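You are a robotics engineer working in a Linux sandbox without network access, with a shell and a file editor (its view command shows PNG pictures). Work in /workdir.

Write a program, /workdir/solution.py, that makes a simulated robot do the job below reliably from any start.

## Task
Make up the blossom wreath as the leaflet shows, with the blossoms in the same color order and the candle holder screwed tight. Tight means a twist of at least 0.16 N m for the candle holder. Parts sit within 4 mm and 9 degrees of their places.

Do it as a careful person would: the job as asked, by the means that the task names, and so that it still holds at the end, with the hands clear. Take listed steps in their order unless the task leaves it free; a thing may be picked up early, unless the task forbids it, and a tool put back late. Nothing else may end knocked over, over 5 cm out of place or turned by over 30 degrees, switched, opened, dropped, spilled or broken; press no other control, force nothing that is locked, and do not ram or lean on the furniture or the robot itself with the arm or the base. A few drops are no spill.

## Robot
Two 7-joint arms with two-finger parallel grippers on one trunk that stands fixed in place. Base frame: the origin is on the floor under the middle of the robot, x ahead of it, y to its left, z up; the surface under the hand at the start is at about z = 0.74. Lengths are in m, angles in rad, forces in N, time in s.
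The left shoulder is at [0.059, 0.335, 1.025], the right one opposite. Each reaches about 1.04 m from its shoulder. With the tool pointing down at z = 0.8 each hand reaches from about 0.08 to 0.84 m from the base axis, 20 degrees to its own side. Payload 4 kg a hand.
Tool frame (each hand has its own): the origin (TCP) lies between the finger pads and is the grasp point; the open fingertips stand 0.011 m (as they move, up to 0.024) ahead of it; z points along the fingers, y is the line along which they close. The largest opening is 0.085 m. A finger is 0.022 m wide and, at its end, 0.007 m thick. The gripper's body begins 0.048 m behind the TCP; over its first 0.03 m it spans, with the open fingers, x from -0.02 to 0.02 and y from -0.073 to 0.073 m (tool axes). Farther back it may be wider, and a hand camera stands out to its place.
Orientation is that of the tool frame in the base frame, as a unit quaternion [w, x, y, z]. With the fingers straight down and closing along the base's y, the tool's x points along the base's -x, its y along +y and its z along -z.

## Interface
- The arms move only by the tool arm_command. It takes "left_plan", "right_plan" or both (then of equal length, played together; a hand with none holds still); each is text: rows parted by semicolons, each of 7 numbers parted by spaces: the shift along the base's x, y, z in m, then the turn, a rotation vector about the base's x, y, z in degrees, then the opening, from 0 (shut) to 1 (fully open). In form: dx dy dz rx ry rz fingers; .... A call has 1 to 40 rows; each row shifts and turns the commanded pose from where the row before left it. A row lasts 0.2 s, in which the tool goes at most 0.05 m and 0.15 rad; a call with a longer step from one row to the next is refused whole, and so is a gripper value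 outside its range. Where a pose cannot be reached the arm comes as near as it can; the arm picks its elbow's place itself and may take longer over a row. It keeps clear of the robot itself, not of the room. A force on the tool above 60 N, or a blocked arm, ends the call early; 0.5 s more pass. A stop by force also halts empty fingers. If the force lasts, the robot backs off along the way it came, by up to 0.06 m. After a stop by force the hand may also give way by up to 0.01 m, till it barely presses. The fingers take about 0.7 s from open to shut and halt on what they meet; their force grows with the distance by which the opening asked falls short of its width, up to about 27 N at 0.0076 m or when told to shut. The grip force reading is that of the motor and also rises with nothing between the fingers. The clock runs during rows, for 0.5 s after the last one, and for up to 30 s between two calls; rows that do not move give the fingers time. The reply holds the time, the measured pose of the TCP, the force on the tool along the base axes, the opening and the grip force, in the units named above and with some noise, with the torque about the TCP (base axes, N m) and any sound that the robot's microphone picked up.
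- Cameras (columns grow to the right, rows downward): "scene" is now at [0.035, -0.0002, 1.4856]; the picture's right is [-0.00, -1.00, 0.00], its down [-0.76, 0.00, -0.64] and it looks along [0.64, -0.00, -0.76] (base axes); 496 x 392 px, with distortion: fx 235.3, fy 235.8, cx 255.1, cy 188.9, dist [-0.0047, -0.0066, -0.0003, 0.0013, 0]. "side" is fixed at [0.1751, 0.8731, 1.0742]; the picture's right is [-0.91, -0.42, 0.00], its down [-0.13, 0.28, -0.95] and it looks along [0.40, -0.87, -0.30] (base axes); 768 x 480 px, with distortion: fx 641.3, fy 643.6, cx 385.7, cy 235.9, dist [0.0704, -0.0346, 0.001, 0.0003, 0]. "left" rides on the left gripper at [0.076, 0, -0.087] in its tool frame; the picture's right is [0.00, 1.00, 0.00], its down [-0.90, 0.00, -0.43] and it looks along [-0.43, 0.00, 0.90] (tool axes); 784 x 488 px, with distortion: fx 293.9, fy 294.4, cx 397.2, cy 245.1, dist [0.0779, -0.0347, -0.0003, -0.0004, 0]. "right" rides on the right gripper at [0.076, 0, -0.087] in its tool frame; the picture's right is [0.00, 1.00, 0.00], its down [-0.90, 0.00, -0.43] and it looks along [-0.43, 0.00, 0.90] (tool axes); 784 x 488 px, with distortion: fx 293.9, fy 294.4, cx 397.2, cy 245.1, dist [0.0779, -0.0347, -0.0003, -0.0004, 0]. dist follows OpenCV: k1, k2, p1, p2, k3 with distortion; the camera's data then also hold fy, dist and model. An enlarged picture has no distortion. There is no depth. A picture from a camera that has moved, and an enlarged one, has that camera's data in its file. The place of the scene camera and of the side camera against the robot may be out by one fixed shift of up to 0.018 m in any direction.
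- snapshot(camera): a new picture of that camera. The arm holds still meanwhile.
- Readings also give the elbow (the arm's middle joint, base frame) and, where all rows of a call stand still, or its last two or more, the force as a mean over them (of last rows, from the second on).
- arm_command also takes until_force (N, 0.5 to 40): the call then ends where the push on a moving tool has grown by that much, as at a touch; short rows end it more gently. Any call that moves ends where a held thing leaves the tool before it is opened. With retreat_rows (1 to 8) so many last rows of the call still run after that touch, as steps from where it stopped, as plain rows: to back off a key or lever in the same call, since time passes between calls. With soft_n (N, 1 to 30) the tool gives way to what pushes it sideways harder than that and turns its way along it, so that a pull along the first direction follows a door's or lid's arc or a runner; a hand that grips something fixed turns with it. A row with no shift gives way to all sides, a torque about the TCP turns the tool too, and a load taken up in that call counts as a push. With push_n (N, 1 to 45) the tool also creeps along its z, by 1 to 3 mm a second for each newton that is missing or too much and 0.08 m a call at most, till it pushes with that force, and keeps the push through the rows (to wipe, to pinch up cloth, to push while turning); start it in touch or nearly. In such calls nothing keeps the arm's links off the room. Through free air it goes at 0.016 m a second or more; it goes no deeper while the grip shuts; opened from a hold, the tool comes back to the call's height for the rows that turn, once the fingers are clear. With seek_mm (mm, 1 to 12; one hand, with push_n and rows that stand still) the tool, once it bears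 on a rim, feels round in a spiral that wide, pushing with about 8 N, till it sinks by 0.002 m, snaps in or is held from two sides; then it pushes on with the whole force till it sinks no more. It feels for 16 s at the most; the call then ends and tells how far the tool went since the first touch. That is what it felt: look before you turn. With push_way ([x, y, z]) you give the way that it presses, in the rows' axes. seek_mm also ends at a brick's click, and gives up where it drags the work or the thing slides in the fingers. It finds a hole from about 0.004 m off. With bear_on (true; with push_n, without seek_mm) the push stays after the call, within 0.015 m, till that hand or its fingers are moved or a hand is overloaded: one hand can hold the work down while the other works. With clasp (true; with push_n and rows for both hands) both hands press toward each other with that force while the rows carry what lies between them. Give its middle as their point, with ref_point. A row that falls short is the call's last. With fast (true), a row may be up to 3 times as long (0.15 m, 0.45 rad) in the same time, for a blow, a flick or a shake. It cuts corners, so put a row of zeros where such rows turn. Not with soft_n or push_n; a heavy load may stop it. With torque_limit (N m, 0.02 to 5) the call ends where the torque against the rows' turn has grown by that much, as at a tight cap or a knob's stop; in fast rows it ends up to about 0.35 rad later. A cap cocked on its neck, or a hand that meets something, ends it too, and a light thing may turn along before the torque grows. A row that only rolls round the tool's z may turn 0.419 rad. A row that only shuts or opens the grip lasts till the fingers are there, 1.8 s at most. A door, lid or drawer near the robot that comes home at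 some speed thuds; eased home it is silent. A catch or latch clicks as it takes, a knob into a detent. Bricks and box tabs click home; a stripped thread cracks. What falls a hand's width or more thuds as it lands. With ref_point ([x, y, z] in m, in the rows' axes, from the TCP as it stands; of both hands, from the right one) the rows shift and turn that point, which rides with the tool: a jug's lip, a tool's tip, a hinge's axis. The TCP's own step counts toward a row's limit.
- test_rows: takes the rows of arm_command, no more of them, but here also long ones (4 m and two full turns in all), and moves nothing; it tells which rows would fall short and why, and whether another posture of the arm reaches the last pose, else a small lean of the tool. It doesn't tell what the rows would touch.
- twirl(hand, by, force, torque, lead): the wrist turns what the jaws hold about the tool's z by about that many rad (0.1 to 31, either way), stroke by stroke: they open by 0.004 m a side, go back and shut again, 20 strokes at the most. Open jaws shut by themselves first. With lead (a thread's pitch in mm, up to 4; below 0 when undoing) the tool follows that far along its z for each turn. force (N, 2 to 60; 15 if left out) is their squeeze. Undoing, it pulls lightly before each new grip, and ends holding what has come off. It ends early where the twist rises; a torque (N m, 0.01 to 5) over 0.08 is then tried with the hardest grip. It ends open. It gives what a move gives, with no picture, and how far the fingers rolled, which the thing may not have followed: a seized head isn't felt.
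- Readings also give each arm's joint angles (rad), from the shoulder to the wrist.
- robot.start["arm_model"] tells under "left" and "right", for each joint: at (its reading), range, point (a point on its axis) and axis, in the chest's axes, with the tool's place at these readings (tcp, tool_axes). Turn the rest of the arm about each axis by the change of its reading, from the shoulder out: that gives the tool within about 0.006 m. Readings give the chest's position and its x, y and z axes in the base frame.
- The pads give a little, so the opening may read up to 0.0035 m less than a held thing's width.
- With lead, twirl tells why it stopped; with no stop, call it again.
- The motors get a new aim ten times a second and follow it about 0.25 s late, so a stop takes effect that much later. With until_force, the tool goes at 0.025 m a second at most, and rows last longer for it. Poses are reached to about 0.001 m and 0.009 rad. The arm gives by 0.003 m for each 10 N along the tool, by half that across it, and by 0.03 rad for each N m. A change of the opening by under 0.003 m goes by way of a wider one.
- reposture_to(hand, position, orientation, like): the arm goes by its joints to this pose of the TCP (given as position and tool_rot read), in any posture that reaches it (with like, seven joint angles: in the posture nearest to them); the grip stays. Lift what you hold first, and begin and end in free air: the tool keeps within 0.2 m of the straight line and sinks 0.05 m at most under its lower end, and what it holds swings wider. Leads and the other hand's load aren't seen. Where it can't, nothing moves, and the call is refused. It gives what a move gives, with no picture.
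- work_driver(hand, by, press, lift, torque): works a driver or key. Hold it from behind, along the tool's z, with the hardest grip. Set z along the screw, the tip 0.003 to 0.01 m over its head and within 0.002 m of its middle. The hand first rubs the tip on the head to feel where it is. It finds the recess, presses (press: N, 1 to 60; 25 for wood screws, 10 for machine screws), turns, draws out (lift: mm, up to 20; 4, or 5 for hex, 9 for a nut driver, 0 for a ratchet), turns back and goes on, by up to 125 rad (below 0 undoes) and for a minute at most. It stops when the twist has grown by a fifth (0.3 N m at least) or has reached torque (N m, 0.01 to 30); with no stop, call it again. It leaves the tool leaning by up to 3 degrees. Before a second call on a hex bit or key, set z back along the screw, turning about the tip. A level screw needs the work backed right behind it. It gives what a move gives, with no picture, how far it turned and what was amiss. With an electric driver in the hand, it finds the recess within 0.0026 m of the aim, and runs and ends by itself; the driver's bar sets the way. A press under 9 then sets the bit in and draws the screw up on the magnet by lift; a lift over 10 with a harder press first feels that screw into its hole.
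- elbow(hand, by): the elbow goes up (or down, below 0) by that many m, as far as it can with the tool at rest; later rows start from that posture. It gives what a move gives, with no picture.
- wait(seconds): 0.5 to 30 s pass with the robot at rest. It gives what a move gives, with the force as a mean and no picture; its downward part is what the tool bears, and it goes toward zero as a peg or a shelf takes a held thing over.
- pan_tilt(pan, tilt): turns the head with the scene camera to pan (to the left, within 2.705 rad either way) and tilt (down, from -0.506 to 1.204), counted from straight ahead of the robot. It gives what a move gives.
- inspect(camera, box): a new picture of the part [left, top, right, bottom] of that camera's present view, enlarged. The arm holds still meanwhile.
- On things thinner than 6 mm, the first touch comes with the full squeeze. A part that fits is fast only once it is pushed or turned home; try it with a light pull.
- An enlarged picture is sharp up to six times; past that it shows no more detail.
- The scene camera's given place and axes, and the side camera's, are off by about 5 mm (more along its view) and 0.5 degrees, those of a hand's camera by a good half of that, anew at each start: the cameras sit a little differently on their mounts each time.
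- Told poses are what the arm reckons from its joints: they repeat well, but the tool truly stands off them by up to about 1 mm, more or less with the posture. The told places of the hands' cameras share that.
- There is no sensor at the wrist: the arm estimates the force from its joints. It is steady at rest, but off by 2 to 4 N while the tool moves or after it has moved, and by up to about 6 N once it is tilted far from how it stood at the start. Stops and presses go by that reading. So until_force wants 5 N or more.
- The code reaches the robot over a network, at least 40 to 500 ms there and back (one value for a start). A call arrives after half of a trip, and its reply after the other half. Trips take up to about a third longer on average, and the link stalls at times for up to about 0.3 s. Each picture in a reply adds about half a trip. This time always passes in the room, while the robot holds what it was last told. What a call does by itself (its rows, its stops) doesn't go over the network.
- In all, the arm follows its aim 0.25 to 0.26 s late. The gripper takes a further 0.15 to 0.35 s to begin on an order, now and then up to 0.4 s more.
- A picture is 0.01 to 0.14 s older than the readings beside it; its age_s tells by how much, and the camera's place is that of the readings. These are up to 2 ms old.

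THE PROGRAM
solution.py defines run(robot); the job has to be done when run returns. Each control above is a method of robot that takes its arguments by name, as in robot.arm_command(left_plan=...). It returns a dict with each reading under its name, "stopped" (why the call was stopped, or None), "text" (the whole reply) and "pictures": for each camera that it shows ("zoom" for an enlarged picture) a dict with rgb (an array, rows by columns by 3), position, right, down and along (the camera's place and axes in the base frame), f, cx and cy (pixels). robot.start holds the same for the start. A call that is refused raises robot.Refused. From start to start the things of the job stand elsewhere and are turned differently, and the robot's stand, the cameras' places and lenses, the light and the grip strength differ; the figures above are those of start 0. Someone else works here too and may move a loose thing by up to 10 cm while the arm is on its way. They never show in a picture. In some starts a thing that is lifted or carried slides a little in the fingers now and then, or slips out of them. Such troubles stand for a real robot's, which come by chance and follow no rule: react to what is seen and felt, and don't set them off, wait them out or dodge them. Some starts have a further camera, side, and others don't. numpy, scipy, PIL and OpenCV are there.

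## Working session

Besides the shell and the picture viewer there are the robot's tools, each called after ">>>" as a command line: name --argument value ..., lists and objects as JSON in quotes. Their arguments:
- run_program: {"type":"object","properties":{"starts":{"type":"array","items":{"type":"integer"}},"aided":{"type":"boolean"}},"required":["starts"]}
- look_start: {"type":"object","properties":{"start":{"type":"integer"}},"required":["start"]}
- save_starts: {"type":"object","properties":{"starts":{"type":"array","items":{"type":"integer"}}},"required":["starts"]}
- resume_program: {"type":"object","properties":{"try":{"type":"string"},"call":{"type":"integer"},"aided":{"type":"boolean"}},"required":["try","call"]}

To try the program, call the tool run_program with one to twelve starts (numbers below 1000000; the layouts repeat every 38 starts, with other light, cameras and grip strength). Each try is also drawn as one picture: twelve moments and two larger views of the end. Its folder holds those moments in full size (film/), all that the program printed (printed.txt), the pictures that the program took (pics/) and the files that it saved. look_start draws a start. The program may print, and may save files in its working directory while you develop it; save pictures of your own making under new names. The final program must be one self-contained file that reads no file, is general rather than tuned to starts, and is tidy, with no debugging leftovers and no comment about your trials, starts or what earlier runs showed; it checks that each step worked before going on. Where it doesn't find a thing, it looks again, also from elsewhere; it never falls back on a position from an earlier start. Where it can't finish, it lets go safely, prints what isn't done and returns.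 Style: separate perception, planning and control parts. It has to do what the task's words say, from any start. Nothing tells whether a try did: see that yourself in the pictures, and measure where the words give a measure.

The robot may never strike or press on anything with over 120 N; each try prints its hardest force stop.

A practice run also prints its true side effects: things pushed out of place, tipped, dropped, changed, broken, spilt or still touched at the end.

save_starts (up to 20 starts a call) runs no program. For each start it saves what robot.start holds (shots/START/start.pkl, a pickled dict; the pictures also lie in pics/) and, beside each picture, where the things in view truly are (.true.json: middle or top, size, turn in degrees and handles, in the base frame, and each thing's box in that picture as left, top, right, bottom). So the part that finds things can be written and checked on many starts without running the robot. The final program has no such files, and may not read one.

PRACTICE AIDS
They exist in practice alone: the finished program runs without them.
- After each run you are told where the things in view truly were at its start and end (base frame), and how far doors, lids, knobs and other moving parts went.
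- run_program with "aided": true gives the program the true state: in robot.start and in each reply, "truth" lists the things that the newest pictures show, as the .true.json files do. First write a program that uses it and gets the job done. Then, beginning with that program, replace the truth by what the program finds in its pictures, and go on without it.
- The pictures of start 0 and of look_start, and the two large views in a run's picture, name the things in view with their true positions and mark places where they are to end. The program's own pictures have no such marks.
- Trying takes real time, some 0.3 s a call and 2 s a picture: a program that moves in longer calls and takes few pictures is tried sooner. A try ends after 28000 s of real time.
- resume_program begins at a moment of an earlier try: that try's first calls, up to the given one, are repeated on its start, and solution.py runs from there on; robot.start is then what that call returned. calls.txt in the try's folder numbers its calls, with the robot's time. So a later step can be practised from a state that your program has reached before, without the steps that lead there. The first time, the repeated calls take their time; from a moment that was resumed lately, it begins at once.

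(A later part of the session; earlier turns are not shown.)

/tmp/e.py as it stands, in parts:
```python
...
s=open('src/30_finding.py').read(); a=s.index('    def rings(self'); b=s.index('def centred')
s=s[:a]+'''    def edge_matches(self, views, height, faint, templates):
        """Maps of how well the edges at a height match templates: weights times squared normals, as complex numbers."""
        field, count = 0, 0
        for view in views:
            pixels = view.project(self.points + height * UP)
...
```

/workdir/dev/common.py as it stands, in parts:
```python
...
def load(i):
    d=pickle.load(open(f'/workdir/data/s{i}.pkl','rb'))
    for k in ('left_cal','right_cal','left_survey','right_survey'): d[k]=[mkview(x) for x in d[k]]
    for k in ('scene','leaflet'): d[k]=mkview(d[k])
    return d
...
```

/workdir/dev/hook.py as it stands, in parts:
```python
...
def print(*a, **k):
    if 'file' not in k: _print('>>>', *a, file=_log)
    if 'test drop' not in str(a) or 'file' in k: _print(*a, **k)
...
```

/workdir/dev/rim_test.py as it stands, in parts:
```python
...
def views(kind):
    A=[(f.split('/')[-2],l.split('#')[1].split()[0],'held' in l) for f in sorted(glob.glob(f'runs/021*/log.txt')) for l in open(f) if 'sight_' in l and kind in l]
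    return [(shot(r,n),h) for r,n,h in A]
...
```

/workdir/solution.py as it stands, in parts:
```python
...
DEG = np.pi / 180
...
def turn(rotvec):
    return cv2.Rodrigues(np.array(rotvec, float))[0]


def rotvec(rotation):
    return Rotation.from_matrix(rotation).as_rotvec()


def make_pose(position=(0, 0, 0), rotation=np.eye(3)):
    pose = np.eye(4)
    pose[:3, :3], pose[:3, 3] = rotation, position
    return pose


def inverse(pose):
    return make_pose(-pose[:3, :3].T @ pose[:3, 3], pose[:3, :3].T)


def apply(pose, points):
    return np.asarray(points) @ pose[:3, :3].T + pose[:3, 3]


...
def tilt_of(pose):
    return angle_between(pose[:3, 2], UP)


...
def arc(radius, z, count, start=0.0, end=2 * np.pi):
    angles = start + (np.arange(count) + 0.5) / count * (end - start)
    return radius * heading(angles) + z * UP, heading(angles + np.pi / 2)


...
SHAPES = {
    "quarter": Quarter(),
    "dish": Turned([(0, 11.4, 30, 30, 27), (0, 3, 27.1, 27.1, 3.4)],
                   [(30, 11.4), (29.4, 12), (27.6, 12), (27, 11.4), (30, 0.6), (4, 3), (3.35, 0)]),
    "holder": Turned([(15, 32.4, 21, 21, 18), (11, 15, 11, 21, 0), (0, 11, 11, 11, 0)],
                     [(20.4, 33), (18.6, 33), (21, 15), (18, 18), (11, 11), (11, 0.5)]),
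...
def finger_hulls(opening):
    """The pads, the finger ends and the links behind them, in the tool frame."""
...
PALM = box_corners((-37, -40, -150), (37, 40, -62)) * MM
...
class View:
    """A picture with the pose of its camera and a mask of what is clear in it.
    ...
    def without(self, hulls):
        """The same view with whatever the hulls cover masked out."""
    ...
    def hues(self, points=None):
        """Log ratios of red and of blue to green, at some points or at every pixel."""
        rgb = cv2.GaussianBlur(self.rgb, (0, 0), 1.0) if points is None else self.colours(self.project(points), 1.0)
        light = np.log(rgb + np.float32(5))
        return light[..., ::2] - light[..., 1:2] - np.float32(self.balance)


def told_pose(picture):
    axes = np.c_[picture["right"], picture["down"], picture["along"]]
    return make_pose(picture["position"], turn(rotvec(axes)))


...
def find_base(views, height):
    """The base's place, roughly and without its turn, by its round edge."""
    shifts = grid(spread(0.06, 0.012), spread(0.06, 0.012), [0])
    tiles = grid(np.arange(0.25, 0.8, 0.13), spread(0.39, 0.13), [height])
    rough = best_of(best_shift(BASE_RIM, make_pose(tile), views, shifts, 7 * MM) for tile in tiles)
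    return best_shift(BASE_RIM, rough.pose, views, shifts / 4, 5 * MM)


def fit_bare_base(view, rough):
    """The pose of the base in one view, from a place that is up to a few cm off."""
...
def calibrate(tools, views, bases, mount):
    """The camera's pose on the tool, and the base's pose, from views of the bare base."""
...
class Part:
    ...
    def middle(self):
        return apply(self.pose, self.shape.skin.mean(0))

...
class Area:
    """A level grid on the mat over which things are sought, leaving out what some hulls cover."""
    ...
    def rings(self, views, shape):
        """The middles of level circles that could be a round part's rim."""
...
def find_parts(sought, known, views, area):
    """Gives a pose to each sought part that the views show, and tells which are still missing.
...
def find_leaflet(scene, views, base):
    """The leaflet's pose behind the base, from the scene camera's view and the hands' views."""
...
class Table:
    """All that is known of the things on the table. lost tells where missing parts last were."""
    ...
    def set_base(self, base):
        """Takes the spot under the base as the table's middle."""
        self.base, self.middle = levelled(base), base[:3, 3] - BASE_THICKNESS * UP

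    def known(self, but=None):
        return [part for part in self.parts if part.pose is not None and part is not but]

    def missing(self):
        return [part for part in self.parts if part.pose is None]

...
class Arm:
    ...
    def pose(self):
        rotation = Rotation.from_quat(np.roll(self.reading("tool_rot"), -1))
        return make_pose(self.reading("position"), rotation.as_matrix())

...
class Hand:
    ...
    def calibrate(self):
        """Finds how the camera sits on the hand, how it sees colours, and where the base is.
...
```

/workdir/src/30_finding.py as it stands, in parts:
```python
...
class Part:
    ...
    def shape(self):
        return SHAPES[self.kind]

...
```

```bash
cd /workdir && python - <<'E'
import cv2,glob,numpy as np
fs=sorted(glob.glob('runs/037_start27/film/*.png'))
ims=[]
for f in fs:
    im=cv2.imread(f); h,w=im.shape[:2]
    c=im[int(h*.28):int(h*.62),int(w*.2):int(w*.55)]
    c=cv2.resize(c,(400,300),interpolation=cv2.INTER_CUBIC); cv2.putText(c,f.split('/')[-1],(5,20),0,.6,(0,0,255),2); ims.append(c)
print(h,w)
cv2.imwrite('v/a.png',np.vstack([np.hstack(ims[i:i+4]) for i in (0,4,8)]))
E
cut -c1-110 runs/037_start27/calls.txt | awk 'NR>430' | grep -v "^ *$" | head -120; ls runs/037_start27/pics | grep png | tr '\n' ' '; cat runs/037_start27/pics/010_zoom.json; cat src/50_plan* | head -120
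```

```text
400 640
431 1078.4 s inspect
432 1081.1 s arm_command
433 1081.4 s inspect
434 1104.8 s arm_command
435 1105.0 s inspect
436 1107.9 s arm_command
437 1108.2 s inspect
438 1110.8 s arm_command
439 1111.1 s inspect
440 1113.5 s arm_command
441 1113.8 s inspect
442 1121.7 s arm_command
443 1122.1 s inspect
444 1124.6 s arm_command
445 1124.9 s inspect
446 1127.4 s arm_command
447 1127.7 s inspect
448 1148.0 s arm_command
449 1148.3 s inspect
450 1150.9 s arm_command
451 1151.2 s inspect
452 1153.8 s arm_command
453 1154.2 s inspect
454 1175.6 s arm_command
455 1175.9 s inspect
456 1178.5 s arm_command
457 1178.8 s inspect
458 1181.3 s arm_command
459 1181.6 s inspect
460 1202.8 s arm_command
461 1203.1 s inspect
462 1205.6 s arm_command
463 1205.9 s inspect
464 1208.2 s arm_command
465 1208.5 s inspect
466 1234.4 s arm_command
467 1238.4 s reposture_to
468 1242.5 s reposture_to
469 1246.5 s reposture_to
470 1249.9 s arm_command
471 1250.2 s inspect
472 1256.8 s arm_command
473 1257.1 s inspect
474 1259.6 s arm_command
475 1260.0 s inspect
476 1265.8 s arm_command
477 1267.8 s reposture_to
478 1269.8 s reposture_to
479 1271.8 s reposture_to
480 1275.0 s arm_command
481 1275.2 s inspect
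482 1301.6 s arm_command
483 1301.9 s inspect
484 1304.6 s arm_command
485 1304.9 s inspect
486 1307.2 s arm_command
487 1307.6 s inspect
488 1333.2 s arm_command
489 1333.5 s inspect
490 1336.1 s arm_command
491 1336.4 s inspect
492 1338.9 s arm_command
493 1339.2 s inspect
494 1352.0 s arm_command
495 1352.3 s inspect
496 1355.0 s arm_command
497 1355.3 s inspect
498 1357.7 s arm_command
499 1357.9 s inspect
500 1387.1 s arm_command
501 1387.3 s inspect
502 1390.0 s arm_command
503 1390.3 s inspect
504 1392.9 s arm_command
505 1393.2 s inspect
506 1426.9 s arm_command
507 1427.3 s inspect
508 1431.6 s arm_command
509 1431.9 s inspect
510 1434.5 s arm_command
511 1434.8 s inspect
512 1437.1 s arm_command
513 1437.5 s inspect
514 1465.2 s arm_command
515 1465.6 s inspect
516 1468.2 s arm_command
517 1468.4 s inspect
518 1470.9 s arm_command
519 1471.2 s inspect
520 1496.7 s arm_command
521 1497.0 s inspect
522 1499.5 s arm_command
523 1499.8 s inspect
524 1502.3 s arm_command
525 1502.5 s inspect
526 1512.9 s arm_command
527 1513.2 s inspect
528 1515.9 s arm_command
529 1516.2 s inspect
530 1518.8 s arm_command
531 1519.1 s inspect
532 1543.7 s arm_command
533 1543.9 s inspect
534 1546.6 s arm_command
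535 1546.9 s inspect
536 1549.7 s arm_command
537 1550.0 s inspect
538 1577.0 s arm_command
539 1577.2 s inspect
540 1580.2 s arm_command
541 1580.5 s inspect
542 1583.0 s arm_command
543 1583.3 s inspect
544 1585.7 s arm_command
545 1586.0 s inspect
546 1596.7 s arm_command
547 1596.9 s inspect
548 1599.6 s arm_command
549 1599.9 s inspect
550 1602.5 s arm_command
000_left.png 000_right.png 000_scene.png 000_side.png 001_scene.png 002_left.png 003_right.png 007_zoom.png 009_zoom.png 012_zoom.png 014_zoom.png 017_zoom.png 019_zoom.png 022_zoom.png 024_zoom.png 027_zoom.png 029_zoom.png 033_zoom.png 035_zoom.png 038_zoom.png 040_zoom.png 043_zoom.png 045_zoom.png 048_zoom.png 050_zoom.png 053_zoom.png 055_zoom.png 057_scene.png 058_zoom.png 061_zoom.png 063_zoom.png 065_zoom.png 069_zoom.png 071_zoom.png 073_zoom.png 077_zoom.png 084_zoom.png 085_zoom.png 092_zoom.png 095_zoom.png 102_zoom.png 103_zoom.png 110_zoom.png 112_zoom.png 119_zoom.png 120_zoom.png 127_zoom.png 130_zoom.png 136_zoom.png 138_zoom.png 144_zoom.png 147_zoom.png 158_zoom.png 160_zoom.png 162_zoom.png 164_zoom.png 171_zoom.png 172_zoom.png 179_zoom.png 181_zoom.png 187_zoom.png 188_zoom.png 195_zoom.png 211_zoom.png 215_zoom.png 221_zoom.png 222_zoom.png 229_zoom.png 231_zoom.png 237_zoom.png 238_zoom.png 245_zoom.png 247_zoom.png 253_zoom.png 254_zoom.png 260_zoom.png 263_zoom.png 269_zoom.png 270_zoom.png 276_zoom.png 279_zoom.png 285_zoom.png 286_zoom.png 292_zoom.png 295_zoom.png 301_zoom.png 302_zoom.png 308_zoom.png 310_zoom.png 318_zoom.png 320_zoom.png 322_zoom.png 325_zoom.png 327_zoom.png 329_zoom.png 331_zoom.png 338_zoom.png 339_zoom.png 345_zoom.png 347_zoom.png 358_zoom.png 363_zoom.png 371_zoom.png 372_zoom.png 379_zoom.png 382_zoom.png 388_zoom.png 389_zoom.png 395_zoom.png 397_zoom.png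 404_zoom.png 405_zoom.png 411_zoom.png 413_zoom.png 419_zoom.png 420_zoom.png 427_zoom.png 429_zoom.png 435_zoom.png 436_zoom.png 442_zoom.png 445_zoom.png 451_zoom.png 452_zoom.png 459_zoom.png 461_zoom.png 463_zoom.png 465_zoom.png 468_zoom.png 470_zoom.png 472_zoom.png 475_zoom.png 477_zoom.png 479_zoom.png 481_zoom.png 483_zoom.png 485_zoom.png 487_zoom.png 489_zoom.png 491_zoom.png 493_zoom.png 496_zoom.png 498_zoom.png 500_zoom.png 502_zoom.png 504_zoom.png 506_zoom.png 508_zoom.png 510_zoom.png 512_zoom.png 519_zoom.png 521_zoom.png 523_zoom.png 530_zoom.png 532_zoom.png 534_zoom.png 536_zoom.png 538_zoom.png 540_zoom.png 542_zoom.png 545_zoom.png 547_zoom.png 549_zoom.png 551_zoom.png 553_zoom.png 555_zoom.png 558_zoom.png 560_zoom.png 562_zoom.png 564_zoom.png 566_zoom.png 568_zoom.png 570_zoom.png 572_zoom.png 574_zoom.png 577_zoom.png 579_zoom.png 581_zoom.png 583_zoom.png 585_zoom.png 587_zoom.png 589_zoom.png 591_zoom.png 593_zoom.png 596_zoom.png 598_zoom.png 600_zoom.png 602_zoom.png 604_zoom.png 606_zoom.png 608_zoom.png 610_zoom.png 612_zoom.png 614_zoom.png 616_zoom.png 619_zoom.png 621_zoom.png 623_zoom.png 625_zoom.png 627_zoom.png 629_zoom.png 631_zoom.png 633_zoom.png 635_zoom.png 637_zoom.png 640_zoom.png 642_zoom.png 644_zoom.png 646_zoom.png 653_zoom.png 655_zoom.png 657_zoom.png 659_zoom.png 661_zoom.png 663_zoom.png 666_zoom.png 668_zoom.png 670_zoom.png 672_zoom.png 674_zoom.png 676_zoom.png 678_zoom.png 680_zoom.png 682_zoom.png 684_zoom.png # =============================================================================
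# Planning: the order of work, and the grips
# =============================================================================

KIT = ([("quarter", "green")] * 4 + [("dish", "brass"), ("holder", "brass"), ("candle", "white")]
       + [("blossom", colour) for colour in BLOSSOM_COLOURS[::-1]] * 2
       + [("leaf", "dark green")] * 4 + [("glass", "clear")])
# A point in front of the robot at about the height of the base, by which the hands move till that is found.
STRAIGHT_AHEAD = (0.4, 0.0, 0.76)
DISH_FLOOR, CUP_FLOOR = 3 * MM, 18 * MM
# The holder's thread: its pitch, its length, and the torque to which it is tightened.
PITCH, THREAD_LENGTH, TIGHT = 1 * MM, 3 * MM, 0.26


@dataclass
class Handling:
    """How a kind of part is gripped and put in.

    width is its size between the pads, low the height of the fingertips on it, and depth
    how far it goes down from the first possible touch to its seat.
    """
    width: float
    low: float
    depth: float


HANDLING = {kind: Handling(*np.array(sizes) * MM) for kind, sizes in {
    "quarter": (43.5, 4.0, 17.4), "dish": (60.2, 3.0, 13.0), "holder": (42.2, 16.0, 7.5), "leaf": (13.7, 24.5, 16.0),
    "blossom": (12.4, 35.5, 16.0), "candle": (34.0, 26.0, 15.4), "glass": (52.4, 77.0, 98.0)}.items()}
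# How much wider than a part the fingers open.
PLAY = 13 * MM
# Where a part can be pinched just to move it (the height on its axis and the width there, in mm),
# and the tilts in degrees at which it can be let go.
GIRTHS = {"blossom": ((39, 12.4), (31.8, 52), (6, 5.8)), "leaf": ((31, 13.7), (6, 5.8)), "holder": ((24, 42.2),),
          "candle": ((16, 34), (42, 34)), "glass": ((30, 52.4), (85, 52.4))}
RESTS = {"blossom": (52, 68, 150), "leaf": (45, 62, 140), "holder": (0, 90), "candle": (0, 90), "glass": (0, 90)}
# An upturned part is gripped as if it were upended about a height on its axis: that height, and its width there.
UNDERSIDES = {kind: np.array(sizes) * MM for kind, sizes in {
    "quarter": (9, 43.5), "dish": (6, 60.2), "holder": (23, 42.2), "leaf": (18.3, 5.8), "blossom": (23.8, 5.8)}.items()}


@dataclass(eq=False)
class Step:
    """A part that is to go onto its seat, given in the frame of the base.

    jams counts how often it didn't go in, and lookouts are the places from which the seat was sighted.
    """
    kind: str
    colour: str
    seat: np.ndarray
    jams: int = 0
    lookouts: tuple = ()

    def __str__(self):
        return f"{self.colour} {self.kind}"


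def steps_of_leaflet(eyelet_colours):
    """The leaflet's steps in their order."""
    def on_ring(angle, z):
        return make_pose(RING_MIDDLE * heading(angle) + z * UP, turn(UP * angle))

    def picks(kind, colour):
        return [Step(kind, colour, on_ring(angle, RING_HEIGHT - STEM_LENGTH))
                for angle, wanted in zip(EYELET_ANGLES, eyelet_colours) if wanted == colour]

    return ([Step("quarter", "green", on_ring(angle * DEG, 0)) for angle in (315, 45, 225, 135)]
            + [Step("dish", "brass", np.eye(4)), Step("holder", "brass", make_pose(DISH_FLOOR * UP))]
            + picks("leaf", "dark green") + [step for colour in BLOSSOM_COLOURS for step in picks("blossom", colour)]
            + [Step("candle", "white", make_pose((DISH_FLOOR + CUP_FLOOR) * UP)),
               Step("glass", "clear", make_pose(DISH_FLOOR * UP))])


class Table:
    """All that is known of the things on the table. lost tells where missing parts last were."""

    def __init__(self):
        self.base = self.middle = self.leaflet = self.terrain = None
        self.parts, self.lost = [Part(kind, colour) for kind, colour in KIT], {}
        self.set_base(make_pose(STRAIGHT_AHEAD))

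    def set_base(self, base):
        """Takes the spot under the base as the table's middle."""
        self.base, self.middle = levelled(base), base[:3, 3] - BASE_THICKNESS * UP

    def known(self, but=None):
        return [part for part in self.parts if part.pose is not None and part is not but]

    def missing(self):
        return [part for part in self.parts if part.pose is None]

    def seated(self, *kinds):
        return [part for part in self.parts if part.kind in kinds and part.seat is not None]

    def loose(self, step):
        """The known parts that could serve for a step."""
        return [part for part in self.known() if str(part) == str(step) and part.seat is None]

    def lose(self, part, carried_from=None):
        self.lost[part] = part.middle, part.middle if carried_from is None else carried_from
        part.pose = part.seat = None

    def sits(self, part, seat):
        """Whether a part sits on a seat. The holder may still stand on top of its thread."""
        off = inverse(self.base @ seat) @ part.pose
        turned = np.linalg.norm(rotvec(off[:3, :3])) if part.kind == "quarter" else tilt_of(off)
        middle = part.shape.skin.mean(0)
        return (flat_distance(apply(off, middle), middle) < 3 * MM and turned < 6 * DEG
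                and abs(off[2, 3]) < 2.5 * MM + (part.kind == "holder") * THREAD_LENGTH)

    def strip(self, side):
        """The least and the greatest y for an arm's elbow and wrist: over its own half of the table."""
        return sorted(self.middle[1] + side * np.array([-0.2, 0.53]))

    def area(self, middle, halves):
        """An area to search, without the leaflet and the tall things behind the mat."""
        tall = [hull for hull in self.terrain or () if hull[0, 2] > self.middle[2] + 2 * RACK_HEIGHT]
        sheet = apply(levelled(self.leaflet), box_corners((-0.005, -0.215, 0), (0.5, 0.215, 0)))
        return Area(middle, halves, self.middle[2], tall + [sheet])
cat: runs/037_start27/pics/010_zoom.json: No such file or directory
```

View /workdir/v/a.png

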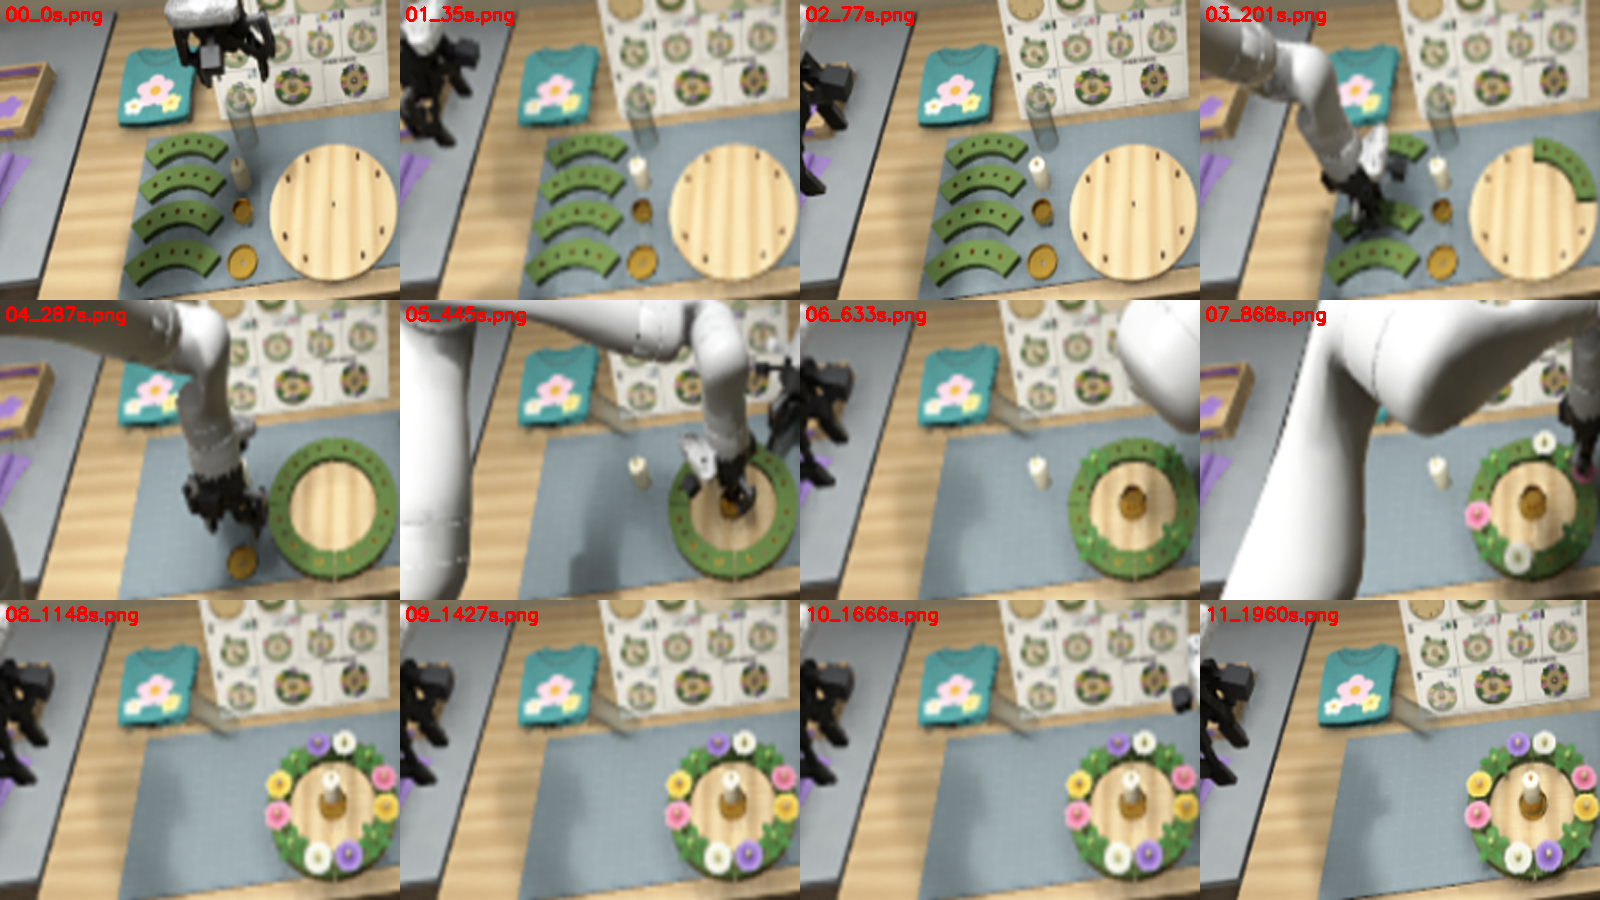

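```bash
cd /workdir && ls dev; cat runs/037_start27/pics/007_zoom.json; echo; grep -n "def look" -A22 src/60_arm*; grep -n "def view" -A14 src/60_arm*; grep -n "def __init__" -A16 src/60_arm*; grep -n "def told_pose" -A6 src/*; grep -n "^class View" -A30 src/20*; cat build.sh
```

```text
cal0.py
calR.pkl
cases.py
collect.py
common.py
edit.py
exp.py
exp2.py
exp_pin.py
fake.py
find_test.py
geo1.py
geo2.py
geo3.py
held_test.py
hook.py
leaf_ba.py
lib0.py
pickgeo.pkl
pics.py
retries.py
rim_test.py
show.py
show2.py
showfind.py
t.py
t2.py
t3.py
t_old.py
tip_test.py
verify.py
{"position": [0.3808, -0.0187, 1.0509], "right": [-0.1715, 0.9852, -0.0002], "down": [0.8873, 0.1545, 0.4346], "along": [0.4282, 0.0743, -0.9006], "f": 485.3, "cx": 391.9, "cy": 389.7, "age_s": 0.05}
133:    def look(self, points):
134-        """An enlarged view of the points."""
135-        return self.view(self.link.enlarge(self.name, self.view(self.whole, self.pose), points), self.pose)
29:    def view(self, camera):
30-        picture = self.call("snapshot", camera=camera)["pictures"][camera]
31-        return View(picture, told_pose(picture))
32-
33-    def enlarge(self, camera, whole, points):
34-        """A picture of the part of a camera's whole view that holds the points."""
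35-        size = np.array(whole.rgb.shape[1::-1])
36-        pixels = np.clip(whole.project(points), 0, size)
37-        half = size * np.clip((np.ptp(pixels, axis=0) / size).max(), 1 / 6, 1) / 2
38-        middle = np.clip((pixels.min(0) + pixels.max(0)) / 2, half, size - half)
39-        box = np.round(np.r_[middle - half, middle + half]).astype(int).tolist()
40-        return self.call("inspect", camera=camera, box=box)["pictures"]["zoom"]
41-
42-
43-class Arm:
--
128:    def view(self, picture, tool):
129-        """A picture as taken with the tool in that pose, with the hand masked out."""
130-        hand = [apply(tool, hull) for hull in finger_hulls(self.opening) + [PALM]]
131-        return View(picture, tool @ self.mount, self.balance).without(hand)
132-
133-    def look(self, points):
134-        """An enlarged view of the points."""
135-        return self.view(self.link.enlarge(self.name, self.view(self.whole, self.pose), points), self.pose)
17:    def __init__(self, robot):
18-        self.robot, self.readings = robot, robot.start
19-
20-    def call(self, tool, **arguments):
21-        try:
22-            reply = getattr(self.robot, tool)(**arguments)
23-        except self.robot.Refused as refusal:
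24-            raise Trouble(f"{tool} was refused: {refusal}") from refusal
25-        if "clock" in reply:
26-            self.readings = reply
27-        return reply
28-
29-    def view(self, camera):
30-        picture = self.call("snapshot", camera=camera)["pictures"][camera]
31-        return View(picture, told_pose(picture))
32-
33-    def enlarge(self, camera, whole, points):
--
46:    def __init__(self, link, name):
47-        self.link, self.name = link, name
48-        start = link.readings
49-        chest = make_pose(start["chest position"], np.array(start["chest axes"]).T)
50-        self.chain = Chain(link.robot.start["arm_model"][name], chest)
51-        self.side = 1 if name == "left" else -1
52-        self.aim, self.width = self.pose, min(self.opening, WIDEST)
53-        self.whole = start["pictures"][name]
54-        self.mount, self.balance = inverse(self.pose) @ told_pose(self.whole), 0.0
55-
56-    def reading(self, key):
57-        return np.array(self.link.readings[f"{self.name}_{key}"])
58-
59-    @property
60-    def pose(self):
61-        rotation = Rotation.from_quat(np.roll(self.reading("tool_rot"), -1))
62-        return make_pose(self.reading("position"), rotation.as_matrix())
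src/20_vision.py:66:def told_pose(picture):
src/20_vision.py-67-    axes = np.c_[picture["right"], picture["down"], picture["along"]]
src/20_vision.py-68-    return make_pose(picture["position"], turn(rotvec(axes)))
src/20_vision.py-69-
src/20_vision.py-70-
src/20_vision.py-71-def sample(image, pixels):
src/20_vision.py-72-    """Reads an image between its pixels, for an array of places of any shape."""
6:class View:
7-    """A picture with the pose of its camera and a mask of what is clear in it.
8-
9-    balance is the hue that this camera sees in the base's wood; hues count from there.
10-    """
11-
12-    def __init__(self, picture, pose, balance=0.0):
13-        self.rgb = np.ascontiguousarray(picture["rgb"])
14-        self.focal = np.array([picture["f"], picture.get("fy", picture["f"])])
15-        self.middle = np.array([picture["cx"], picture["cy"]]) - 0.5
16-        self.dist = picture.get("dist")
17-        self.pose, self.balance = pose, balance
18-        self.clear = np.pad(np.ones(np.array(self.rgb.shape[:2]) - 6, np.uint8), 3)
19-        self.smoothed = {}
20-
21-    @property
22-    def eye(self):
23-        return self.pose[:3, 3]
24-
25-    def project(self, points):
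26-        local = (points - self.eye) @ self.pose[:3, :3]
27-        flat = local[..., :2] / np.maximum(local[..., 2:], 1e-4)
28-        if self.dist is not None:
29-            k1, k2, p1, p2, k3 = self.dist
30-            x, y = np.moveaxis(np.clip(flat, -3, 3), -1, 0)
31-            r2 = np.minimum(x * x + y * y, 2.8)
32-            radial = 1 + r2 * (k1 + r2 * (k2 + r2 * k3))
33-            flat = np.stack([x * radial + 2 * p1 * x * y + p2 * (r2 + 2 * x * x),
34-                             y * radial + 2 * p2 * x * y + p1 * (r2 + 2 * y * y)], -1)
35-        return flat * self.focal + self.middle
36-
#!/bin/bash
# usage: build.sh [extra python lines]
cd /workdir; for f in runs/*/state.pkl; do [ -f $f ] && cp -n $f data/state$(dirname $f | sed 's/.*start//').pkl; done
for f in src/*.py; do cat $f; echo; echo; done | sed -e :a -e '/^\n*$/{$d;N;ba' -e '}' > solution.py
if [ "$1" != final ]; then cat dev/hook.py >> solution.py; printf '%s\n' "$@" >> solution.py; fi
python -m py_compile solution.py
```

```bash
cd /workdir && cat > dev/replay.py <<'E'
import sys,glob,json,re,time,pickle,os
sys.path.insert(0,'/workdir')
import numpy as np, cv2
import solution as S
from solution import *
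def pic(f):
    d=json.load(open(f[:-4]+'.json')); d['rgb']=cv2.imread(f)[...,::-1].copy(); return d
MOUNT=make_pose([0.076,0,-0.087],turn(rotvec(np.c_[[0,1,0],[-0.9007,0,-0.4345],[-0.4345,0,0.9007]])))
class A:
    def __init__(s): s.mount,s.balance=MOUNT.copy(),0.0
    def view(s,p,opening=0.085):
        tool=told_pose(p)@inverse(MOUNT)
        return View(p,tool@s.mount,s.balance).without([apply(tool,h) for h in finger_hulls(opening)+[PALM]]),tool
def study(run):
    d=f'runs/{run}/pics/'
    z=sorted(glob.glob(d+'*_zoom.png')); table=Table()
    ps=[pic(d+n) for n in('001_scene.png','002_left.png','003_right.png')]
    table.set_base(find_base([View(p,told_pose(p)) for p in ps],0.76).pose)
    arms,halves,levels=[A(),A()],[],[]
    for k,a in enumerate(arms):
        base=table.base; tools,views,bases=[],[],[]
        for f in z[10*k:10*k+4]:
            v,t=a.view(pic(f)); base=fit_bare_base(v,base).pose; tools.append(t);views.append(v);bases.append(base)
        a.mount,base=calibrate(tools,views,bases,a.mount)
        a.balance+=np.median(views[0].hues(base[:3,3]+arc(0.07,0,100)[0]),0)
        table.set_base(base); levels.append(base[2,3])
        halves.append([a.view(pic(f))[0] for f in z[10*k+4:10*k+10]])
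    table.base[2,3]=np.mean(levels)
    sc=pic(sorted(glob.glob(d+'*_scene.png'))[2])
    table.leaflet=find_leaflet(View(sc,told_pose(sc)),halves[0][:4]+halves[1][:4],table.base).pose
    return table,arms,halves[0]+halves[1],z
def spy():
    orig=S.confirm
    def c(part,pose,views,*a):
        f=orig(part,pose,views,*a)
        if part.kind=='glass': print('   confirm',np.round(pose[:3,3],3),round(tilt_of(pose)/DEG),'->',np.round(f.pose[:3,3],3),round(tilt_of(f.pose)/DEG),round(f.support,2),len(views))
        return f
    S.confirm=c
if __name__=='__main__':
    t=time.time(); table,arms,views,z=study(sys.argv[1]); print(time.time()-t, table.base[:3,3], table.leaflet)
    spy()
    area=table.area(table.middle,(0.3,0.56))
    find_parts(table.missing(),table.known(),views,area)
    for p in table.parts: print(p, None if p.pose is None else (np.round(p.pose[:3,3],3),round(tilt_of(p.pose)/DEG)),p.doubtful)
    print([np.round(p,3).tolist() for p in area.rings(views,SHAPES['glass'])][:10])
    full=Area(table.middle,(0.3,0.56),table.middle[2],[])
    print([np.round(p,3).tolist() for p in full.rings(views,SHAPES['glass'])][:10])
    print(time.time()-t)
    ims=[cv2.resize(v.rgb[...,::-1],(520,400)) for v in views[:6]]
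    cv2.imwrite('v/a.png',np.vstack([np.hstack(ims[:3]),np.hstack(ims[3:])]))
E
python dev/replay.py 037_start27
```

```text
10.122225046157837 [ 0.45202388 -0.00358805  0.7621433 ] [[ 0.86650102 -0.02510126  0.49854379  0.69583504]
 [ 0.02113274  0.99968413  0.0136032   0.04665843]
 [-0.49872777 -0.00125159  0.86675778  0.74575551]
 [ 0.          0.          0.          1.        ]]
   confirm [0.372 0.186 0.744] 0 -> [0.372 0.187 0.752] 3 0.23 4
   confirm [0.372 0.187 0.752] 3 -> [0.372 0.187 0.753] 3 0.24 4
   confirm [0.428 0.244 0.751] 0 -> [0.422 0.233 0.754] 9 0.13 3
   confirm [0.528 0.238 0.761] 0 -> [0.53  0.256 0.758] 9 0.13 3
   confirm [ 0.656 -0.248  0.74 ] 0 -> [ 0.645 -0.236  0.745] 9 0.15 3
   confirm [0.538 0.31  0.765] 0 -> [0.546 0.29  0.759] 17 0.12 2
   confirm [0.42  0.12  0.751] 0 -> [0.42  0.109 0.751] 6 0.13 2
   confirm [ 0.34  -0.246  0.79 ] 104 -> [ 0.339 -0.247  0.777] 98 0.34 3
   confirm [ 0.339 -0.247  0.777] 98 -> [ 0.34  -0.247  0.778] 98 0.35 3
   confirm [0.622 0.311 0.782] 90 -> [0.625 0.311 0.769] 84 0.17 4
   confirm [ 0.528 -0.395  0.804] 111 -> [ 0.528 -0.395  0.805] 111 0.15 4
   confirm [0.554 0.319 0.754] 83 -> [0.554 0.32  0.752] 82 0.12 4
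   confirm [ 0.39  -0.358  0.829] 104 -> [ 0.388 -0.359  0.83 ] 106 0.19 4
   confirm [0.372 0.186 0.744] 0 -> [0.372 0.187 0.752] 3 0.23 4
   confirm [0.372 0.187 0.752] 3 -> [0.372 0.187 0.753] 3 0.24 4
   confirm [0.428 0.244 0.751] 0 -> [0.422 0.233 0.754] 9 0.13 3
   confirm [0.528 0.238 0.761] 0 -> [0.53  0.256 0.758] 9 0.13 3
   confirm [ 0.656 -0.248  0.74 ] 0 -> [ 0.645 -0.236  0.745] 9 0.15 3
   confirm [0.538 0.31  0.765] 0 -> [0.546 0.29  0.759] 17 0.12 2
   confirm [0.42  0.12  0.751] 0 -> [0.42  0.109 0.751] 6 0.13 2
green quarter (array([0.629, 0.326, 0.747]), 0) False
green quarter (array([0.477, 0.325, 0.747]), 0) False
green quarter (array([0.401, 0.325, 0.747]), 0) False
green quarter (array([0.553, 0.326, 0.747]), 0) False
brass dish (array([0.372, 0.187, 0.748]), 1) False
brass holder (array([0.456, 0.187, 0.748]), 0) False
white candle (array([0.529, 0.193, 0.748]), 0) False
purple blossom (array([ 0.62 , -0.375,  0.751]), 0) False
yellow blossom (array([ 0.54 , -0.205,  0.751]), 0) False
pink blossom (array([ 0.621, -0.455,  0.741]), 0) False
white blossom (array([ 0.375, -0.44 ,  0.742]), 40) False
purple blossom (array([ 0.71 , -0.275,  0.741]), 0) False
yellow blossom (array([ 0.346, -0.194,  0.749]), 0) False
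pink blossom (array([ 0.503, -0.46 ,  0.741]), 1) False
white blossom (array([ 0.525, -0.362,  0.75 ]), 53) True
dark green leaf (array([ 0.415, -0.346,  0.749]), 0) False
dark green leaf (array([ 0.62 , -0.205,  0.751]), 0) False
dark green leaf (array([ 0.46 , -0.205,  0.751]), 0) False
dark green leaf (array([ 0.62 , -0.29 ,  0.751]), 0) False
clear glass (array([ 0.34 , -0.247,  0.778]), 98) True
[[0.422, 0.12, 0.806], [0.43, 0.178, 0.82], [0.658, -0.248, 0.799], [0.452, 0.356, 0.82], [0.248, -0.196, 0.82], [0.48, 0.178, 0.82], [0.648, 0.298, 0.82], [0.55, -0.438, 0.799], [0.54, 0.022, 0.806], [0.656, 0.046, 0.82]]
[[0.422, 0.12, 0.806], [0.43, 0.178, 0.82], [0.658, -0.248, 0.799], [0.452, 0.356, 0.82], [0.248, -0.196, 0.82], [0.48, 0.178, 0.82], [0.648, 0.298, 0.82], [0.55, -0.438, 0.799], [0.54, 0.022, 0.806], [0.656, 0.046, 0.82]]
120.90873074531555
```

View /workdir/v/a.png

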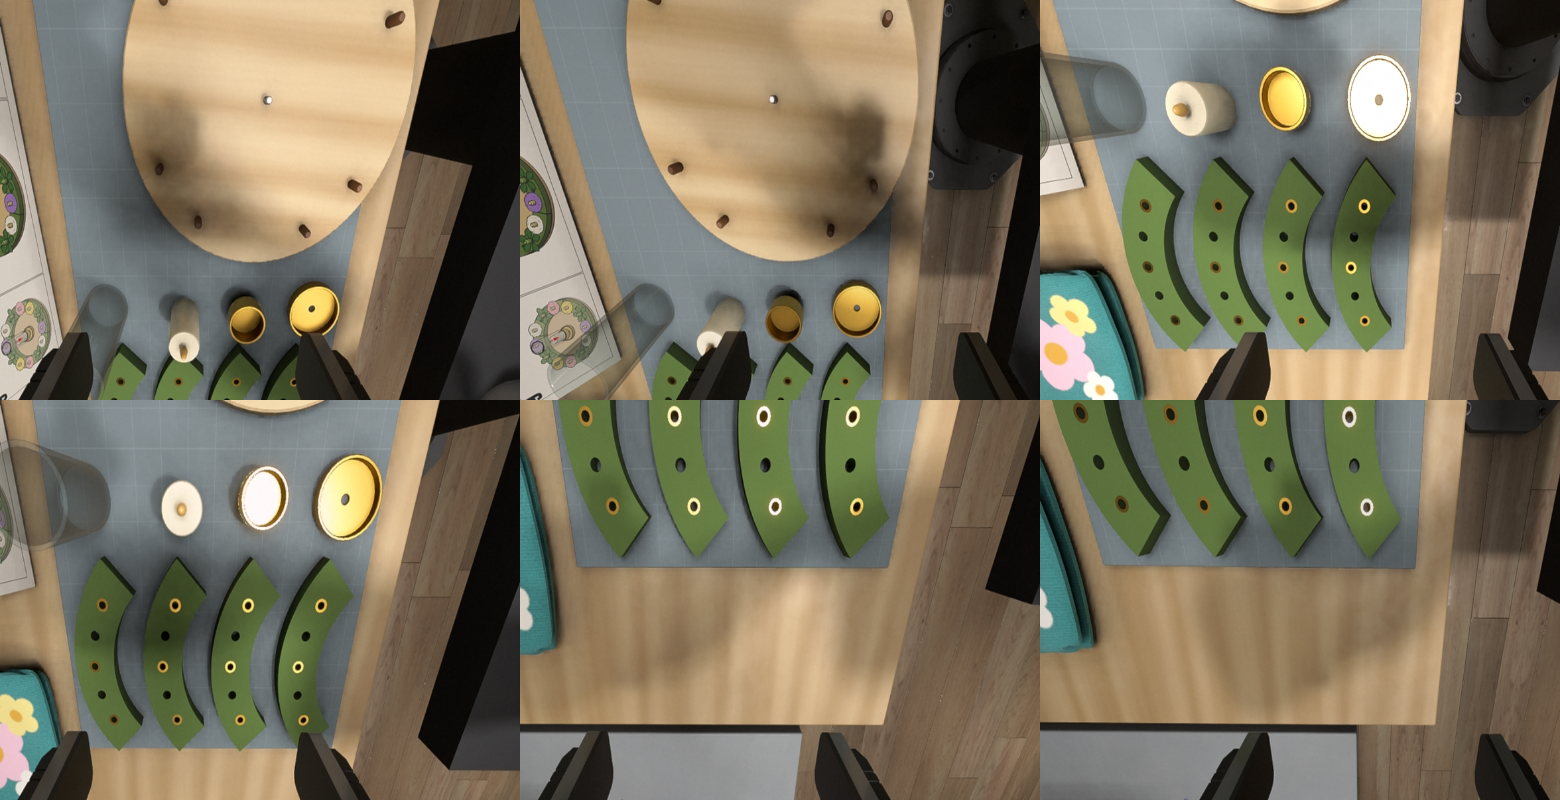

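```bash
cd /workdir && grep -n "class Lathed\|^class \|rim_z\|rim_radii\|glass" src/10_shapes.py; sed -n '/^class Turned/,/^class Pick/p' src/10_shapes.py | head -80; sed -n 36,66p src/20_vision.py; sed -n '/^def match_edges/,/^def home_in/p' src/20_vision.py; ls runs | tail -30; ls data
```

```text
25:class Turned:
35:        self.rim_z, self.rim_radii = self.bands[0, 1], [r for r in self.bands[0, 3:] if r]
65:class Pick(Turned):
75:        self.rim_z, self.rim_radii = self.edge[:, 2].mean(), [flat_distance(self.edge, 0).mean()]
82:        share = (self.rim_z - points[:, 2]) / (eye[2] - points[:, 2] + 1e-9)
88:class Wire:
101:class Group:
148:class Quarter(Wire):
194:    "glass": Turned([(0, 114, 26.2, 26.2, 23.2)], [(26.2, 114), (23.2, 114), (26.2, 0), (23.2, 0)],
class Turned:
    """A solid of revolution, in mm.

    bands are its slices (z0, z1, outer radius at z0 and at z1, inner radius),
    the main one first; rims are the circles (radius, z) that show as edges.
    """

    def __init__(self, bands, rims, spacing=2.0, faint=0.06, opaque=True):
        self.bands, self.spacing = np.array(bands) * MM, spacing * MM
        self.skin = arc(0.8 * self.bands[0, 2], self.bands[0, :2].mean(), 24)[0]
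        self.rim_z, self.rim_radii = self.bands[0, 1], [r for r in self.bands[0, 3:] if r]
        self.rims = joined(arc(r * MM, z * MM, int(2 * np.pi * r / spacing) + 1) for r, z in rims)
        self.faint, self.opaque = faint, opaque
        self.radius, self.height = self.bands[:, 2:4].max(), self.bands[:, 1].max()
        self.hulls = [np.r_[arc(r0, z0, 16)[0], arc(r1, z1, 16)[0]] for z0, z1, r0, r1, _ in self.bands]

    def contours(self, eye):
        pieces = [self.rims]
        for z0, z1, r0, r1, _ in self.bands:
            cosine = (r0 + (r1 - r0) * (eye[2] - z0) / (z1 - z0)) / (np.hypot(*eye[:2]) + 1e-9)
            for side in (-1, 1):
                way = heading(azimuth(eye) + side * np.arccos(np.clip(cosine, -1, 1)))
                points, tangents = line(r0 * way + z0 * UP, r1 * way + z1 * UP,
                                        int((z1 - z0) / self.spacing + 0.5))
                pieces.append((points, tangents * (abs(cosine) < 0.9)))
        points, tangents = joined(pieces)
        return points, tangents, tangents.any(1) & ~self.hides(points, eye)

    def hides(self, points, eye):
        hidden = np.zeros(len(points), bool)
        if self.opaque:
            steps = np.linspace(0.15, 1, 24) ** 2 * np.hypot(2 * self.radius, self.height)
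            way = points[:, None] + unit(eye - points)[:, None] * steps[:, None]
            r, z = np.hypot(way[..., 0], way[..., 1]), way[..., 2]
            for z0, z1, r0, r1, inner in self.bands:
                outer = r0 + (r1 - r0) * (z - z0) / (z1 - z0)
                hidden |= np.any((z > z0) & (z < z1) & (r >= inner) & (r < outer - 0.03 * MM), 1)
        return hidden


class Pick(Turned):

    def pixel_size(self, point):
        return max((point - self.eye) @ self.pose[:3, 2], 0.01) / self.focal[0]

    def without(self, hulls):
        """The same view with whatever the hulls cover masked out."""
        view = copy(self)
        view.clear = self.clear.copy()
        for hull in hulls:
            corners = cv2.convexHull(np.clip(self.project(hull), -2e4, 2e4).astype(np.int32))
            cv2.fillConvexPoly(view.clear, corners, 0)
            cv2.polylines(view.clear, [corners], True, 0, 5)
        return view

    def shows(self, points):
        return sample(self.clear, self.project(points)) > 0

    def colours(self, pixels, blur=0.7):
        blur = round(blur, 1)
        if blur not in self.smoothed:
            self.smoothed[blur] = cv2.GaussianBlur(self.rgb, (0, 0), blur)
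        return sample(self.smoothed[blur], pixels).astype(np.float32)

    def hues(self, points=None):
        """Log ratios of red and of blue to green, at some points or at every pixel."""
        rgb = cv2.GaussianBlur(self.rgb, (0, 0), 1.0) if points is None else self.colours(self.project(points), 1.0)
        light = np.log(rgb + np.float32(5))
        return light[..., ::2] - light[..., 1:2] - np.float32(self.balance)


def told_pose(picture):
def match_edges(view, shape, pose, reach):
    """For each seen contour point, the likeliest edge within reach."""
    index, points, pixels, normals = outline(view, shape, pose)
    span = max(reach / view.pixel_size(pose[:3, 3]), 2.5)
    step = 2.0 ** max(0, np.ceil(np.log2(span / 14)))
    offsets = np.arange(-np.ceil(span / step) - 1, np.ceil(span / step) + 2) * step
    raw, strength = edge_profiles(view, pixels, normals, offsets, shape.faint)
    before, here, after = raw[:, :-2], raw[:, 1:-1], raw[:, 2:]
    merit = strength[:, 1:-1] * ((here >= before) & (here > after))
    nearness = np.exp(-(offsets[1:-1] / span) ** 2)
    best = np.arange(len(index)), (merit * here ** 0.25 * nearness).argmax(1)
    bend = np.minimum(before[best] - 2 * here[best] + after[best], -1e-9)
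    offset = offsets[1:-1][best[1]] + step * np.clip((before[best] - after[best]) / (2 * bend), -1, 1)
    return Edges(view, index, points, pixels + offset[:, None] * normals, normals, merit[best])


@dataclass
class Fit:
    """A fitted pose; support is the share of the contour that lies on edges."""
    pose: np.ndarray
    support: float


def stiffness(shifts, turns, axes=np.eye(3), lever=np.zeros(3)):
    """A prior for a pose, from its likely shifts along and turns about given axes.

    The turns go round the point that lies lever from the pose's origin.
    """
    moves = np.kron(np.eye(2), axes.T)
    moves[:3, 3:] = axes.T @ np.cross(lever, np.eye(3))
    likely = np.r_[np.broadcast_to(shifts, 3), np.broadcast_to(turns, 3)]
    return moves.T @ np.diag(likely ** -2.0) @ moves


def fit_pose(shape, pose, views, prior, reaches=(3 * MM, 1.5 * MM, 0.8 * MM, 0.5 * MM), anchor=None):
    """Moves a shape till its contours lie on the pictures' edges."""
    anchor = pose if anchor is None else anchor
    for reach in reaches:
        matches = [match_edges(view, shape, pose, reach) for view in views]
        slopes = [m.slopes(pose) for m in matches]
        for softness in (0.6, 0.4, 0.25, 0.25):
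            normal, pull = prior.copy(), prior @ step_between(pose, anchor)
            for m, slope in zip(matches, slopes):
                size = m.view.pixel_size(pose[:3, 3])
                miss = m.misses(pose)
                weight = m.weights / (1 + (miss / max(softness * reach / size, 0.7)) ** 2) ** 2
                weight /= max(1.0, 0.25 * MM / size) ** 2
                normal += slope.T @ (slope * weight[:, None])
                pull -= slope.T @ (weight * miss)
            pose = nudged(pose, np.linalg.solve(normal, pull))
    return Fit(pose, edge_support(matches, pose))


def edge_support(matches, pose):
    hits = [m.weights * np.exp(-(m.misses(pose) / max(1.2, 0.3 * MM / m.view.pixel_size(pose[:3, 3]))) ** 2)
            for m in matches]
    hits = np.concatenate(hits)
    return hits.sum() / max(len(hits), 30)


def edge_scores(view, shape, reference, poses, coarseness):
    """How well a shape's contours lie on edges in each of many poses near a reference.

    Gives the summed edge strength and the number of points seen, for each pose.
    Edges that all run one way count for less.
    """
    points, tangents, seen = shape.contours(apply(inverse(reference), view.eye))
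    ends = np.stack([points[seen], points[seen] + 1e-4 * tangents[seen]])[:, ::max(1, seen.sum() // 100)]
    placed = ends[:, None] @ poses[:, :3, :3].transpose(0, 2, 1) + poses[:, None, :3, 3]
    pixels, ahead = view.project(placed)
    along = unit(ahead - pixels)
    blur = 2 ** (np.round(2 * np.log2(max(0.7, coarseness / view.pixel_size(reference[:3, 3])))) / 2)
    across = 1.3 * blur * along[..., ::-1] * [1, -1]
    a, b, c, d = view.colours(pixels + np.stack([across, -across, 1.3 * blur * along, -1.3 * blur * along]), blur)
    strength, slant = contrast(a, b) ** 2, contrast(c, d) ** 2
    floor = (2 * shape.faint * ((a + b).mean(-1) / 2 + 40)) ** 2
    shown = sample(view.clear, pixels) > 0
    hits = shown * strength / (strength + 6 * slant + floor)
    one_way = abs((hits * (along[..., 0] + 1j * along[..., 1]) ** 2).sum(1))
    return hits.sum(1) - 0.6 * one_way, shown.sum(1)


def grid(*axes):
    return np.stack(np.meshgrid(*axes, indexing="ij"), -1).reshape(-1, len(axes))


def spread(half, step):
    count = int(np.ceil(half / step - 1e-9))
    return np.arange(-count, count + 1) * step


def pose_scores(shape, reference, poses, views, coarseness):
    total, count = np.sum([edge_scores(view, shape, reference, poses, coarseness) for view in views], 0)
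    return total / (count + 40)


def variants(pose, steps):
    """The pose nudged by each of many steps."""
    poses = np.tile(pose, (len(steps), 1, 1))
    poses[:, :3, 3] += steps[:, :3]
    poses[:, :3, :3] = Rotation.from_rotvec(steps[:, 3:]).as_matrix() @ pose[:3, :3]
    return poses


def best_shift(shape, pose, views, shifts, coarseness):
    """The best of the pose's shifted copies."""
    poses = variants(pose, np.pad(shifts, ((0, 0), (0, 3))))
    scores = pose_scores(shape, pose, poses, views, coarseness)
    return Fit(poses[scores.argmax()], scores.max())


def home_in(shape, pose, views, prior, coarseness=2 * MM, count=300):
026_start3
027_start2
028_start2
029_start8
030_start2
030_start8
031_start11
031_start12
031_start7
031_start9
032_start11
032_start14
032_start7
032_start9
033_start15
033_start16
033_start17
033_start18
033_start19
034_start12
034_start16
035_start16
036_start20
036_start21
036_start22
036_start23
037_start24
037_start25
037_start26
037_start27
final_v1.py
final_v2.py
found.pkl
leaflet.pkl
round.pkl
s0.pkl
s1.pkl
s10.pkl
s11.pkl
s12.pkl
s13.pkl
s14.pkl
s15.pkl
s16.pkl
s17.pkl
s18.pkl
s19.pkl
s2.pkl
s3.pkl
s4.pkl
s5.pkl
s6.pkl
s7.pkl
s8.pkl
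s9.pkl
setup1.pkl
setup10.pkl
setup11.pkl
setup12.pkl
setup13.pkl
setup14.pkl
setup15.pkl
setup16.pkl
setup17.pkl
setup18.pkl
setup19.pkl
setup2.pkl
setup3.pkl
setup4.pkl
setup5.pkl
setup6.pkl
setup7.pkl
setup8.pkl
setup9.pkl
state0.pkl
state10.pkl
state11.pkl
state12.pkl
state13.pkl
state14.pkl
state15.pkl
state16.pkl
state17.pkl
state18.pkl
state19.pkl
state2.pkl
state3.pkl
state7.pkl
state8.pkl
state9.pkl
stuck031_start12.pkl
stuck033_start16.pkl
```

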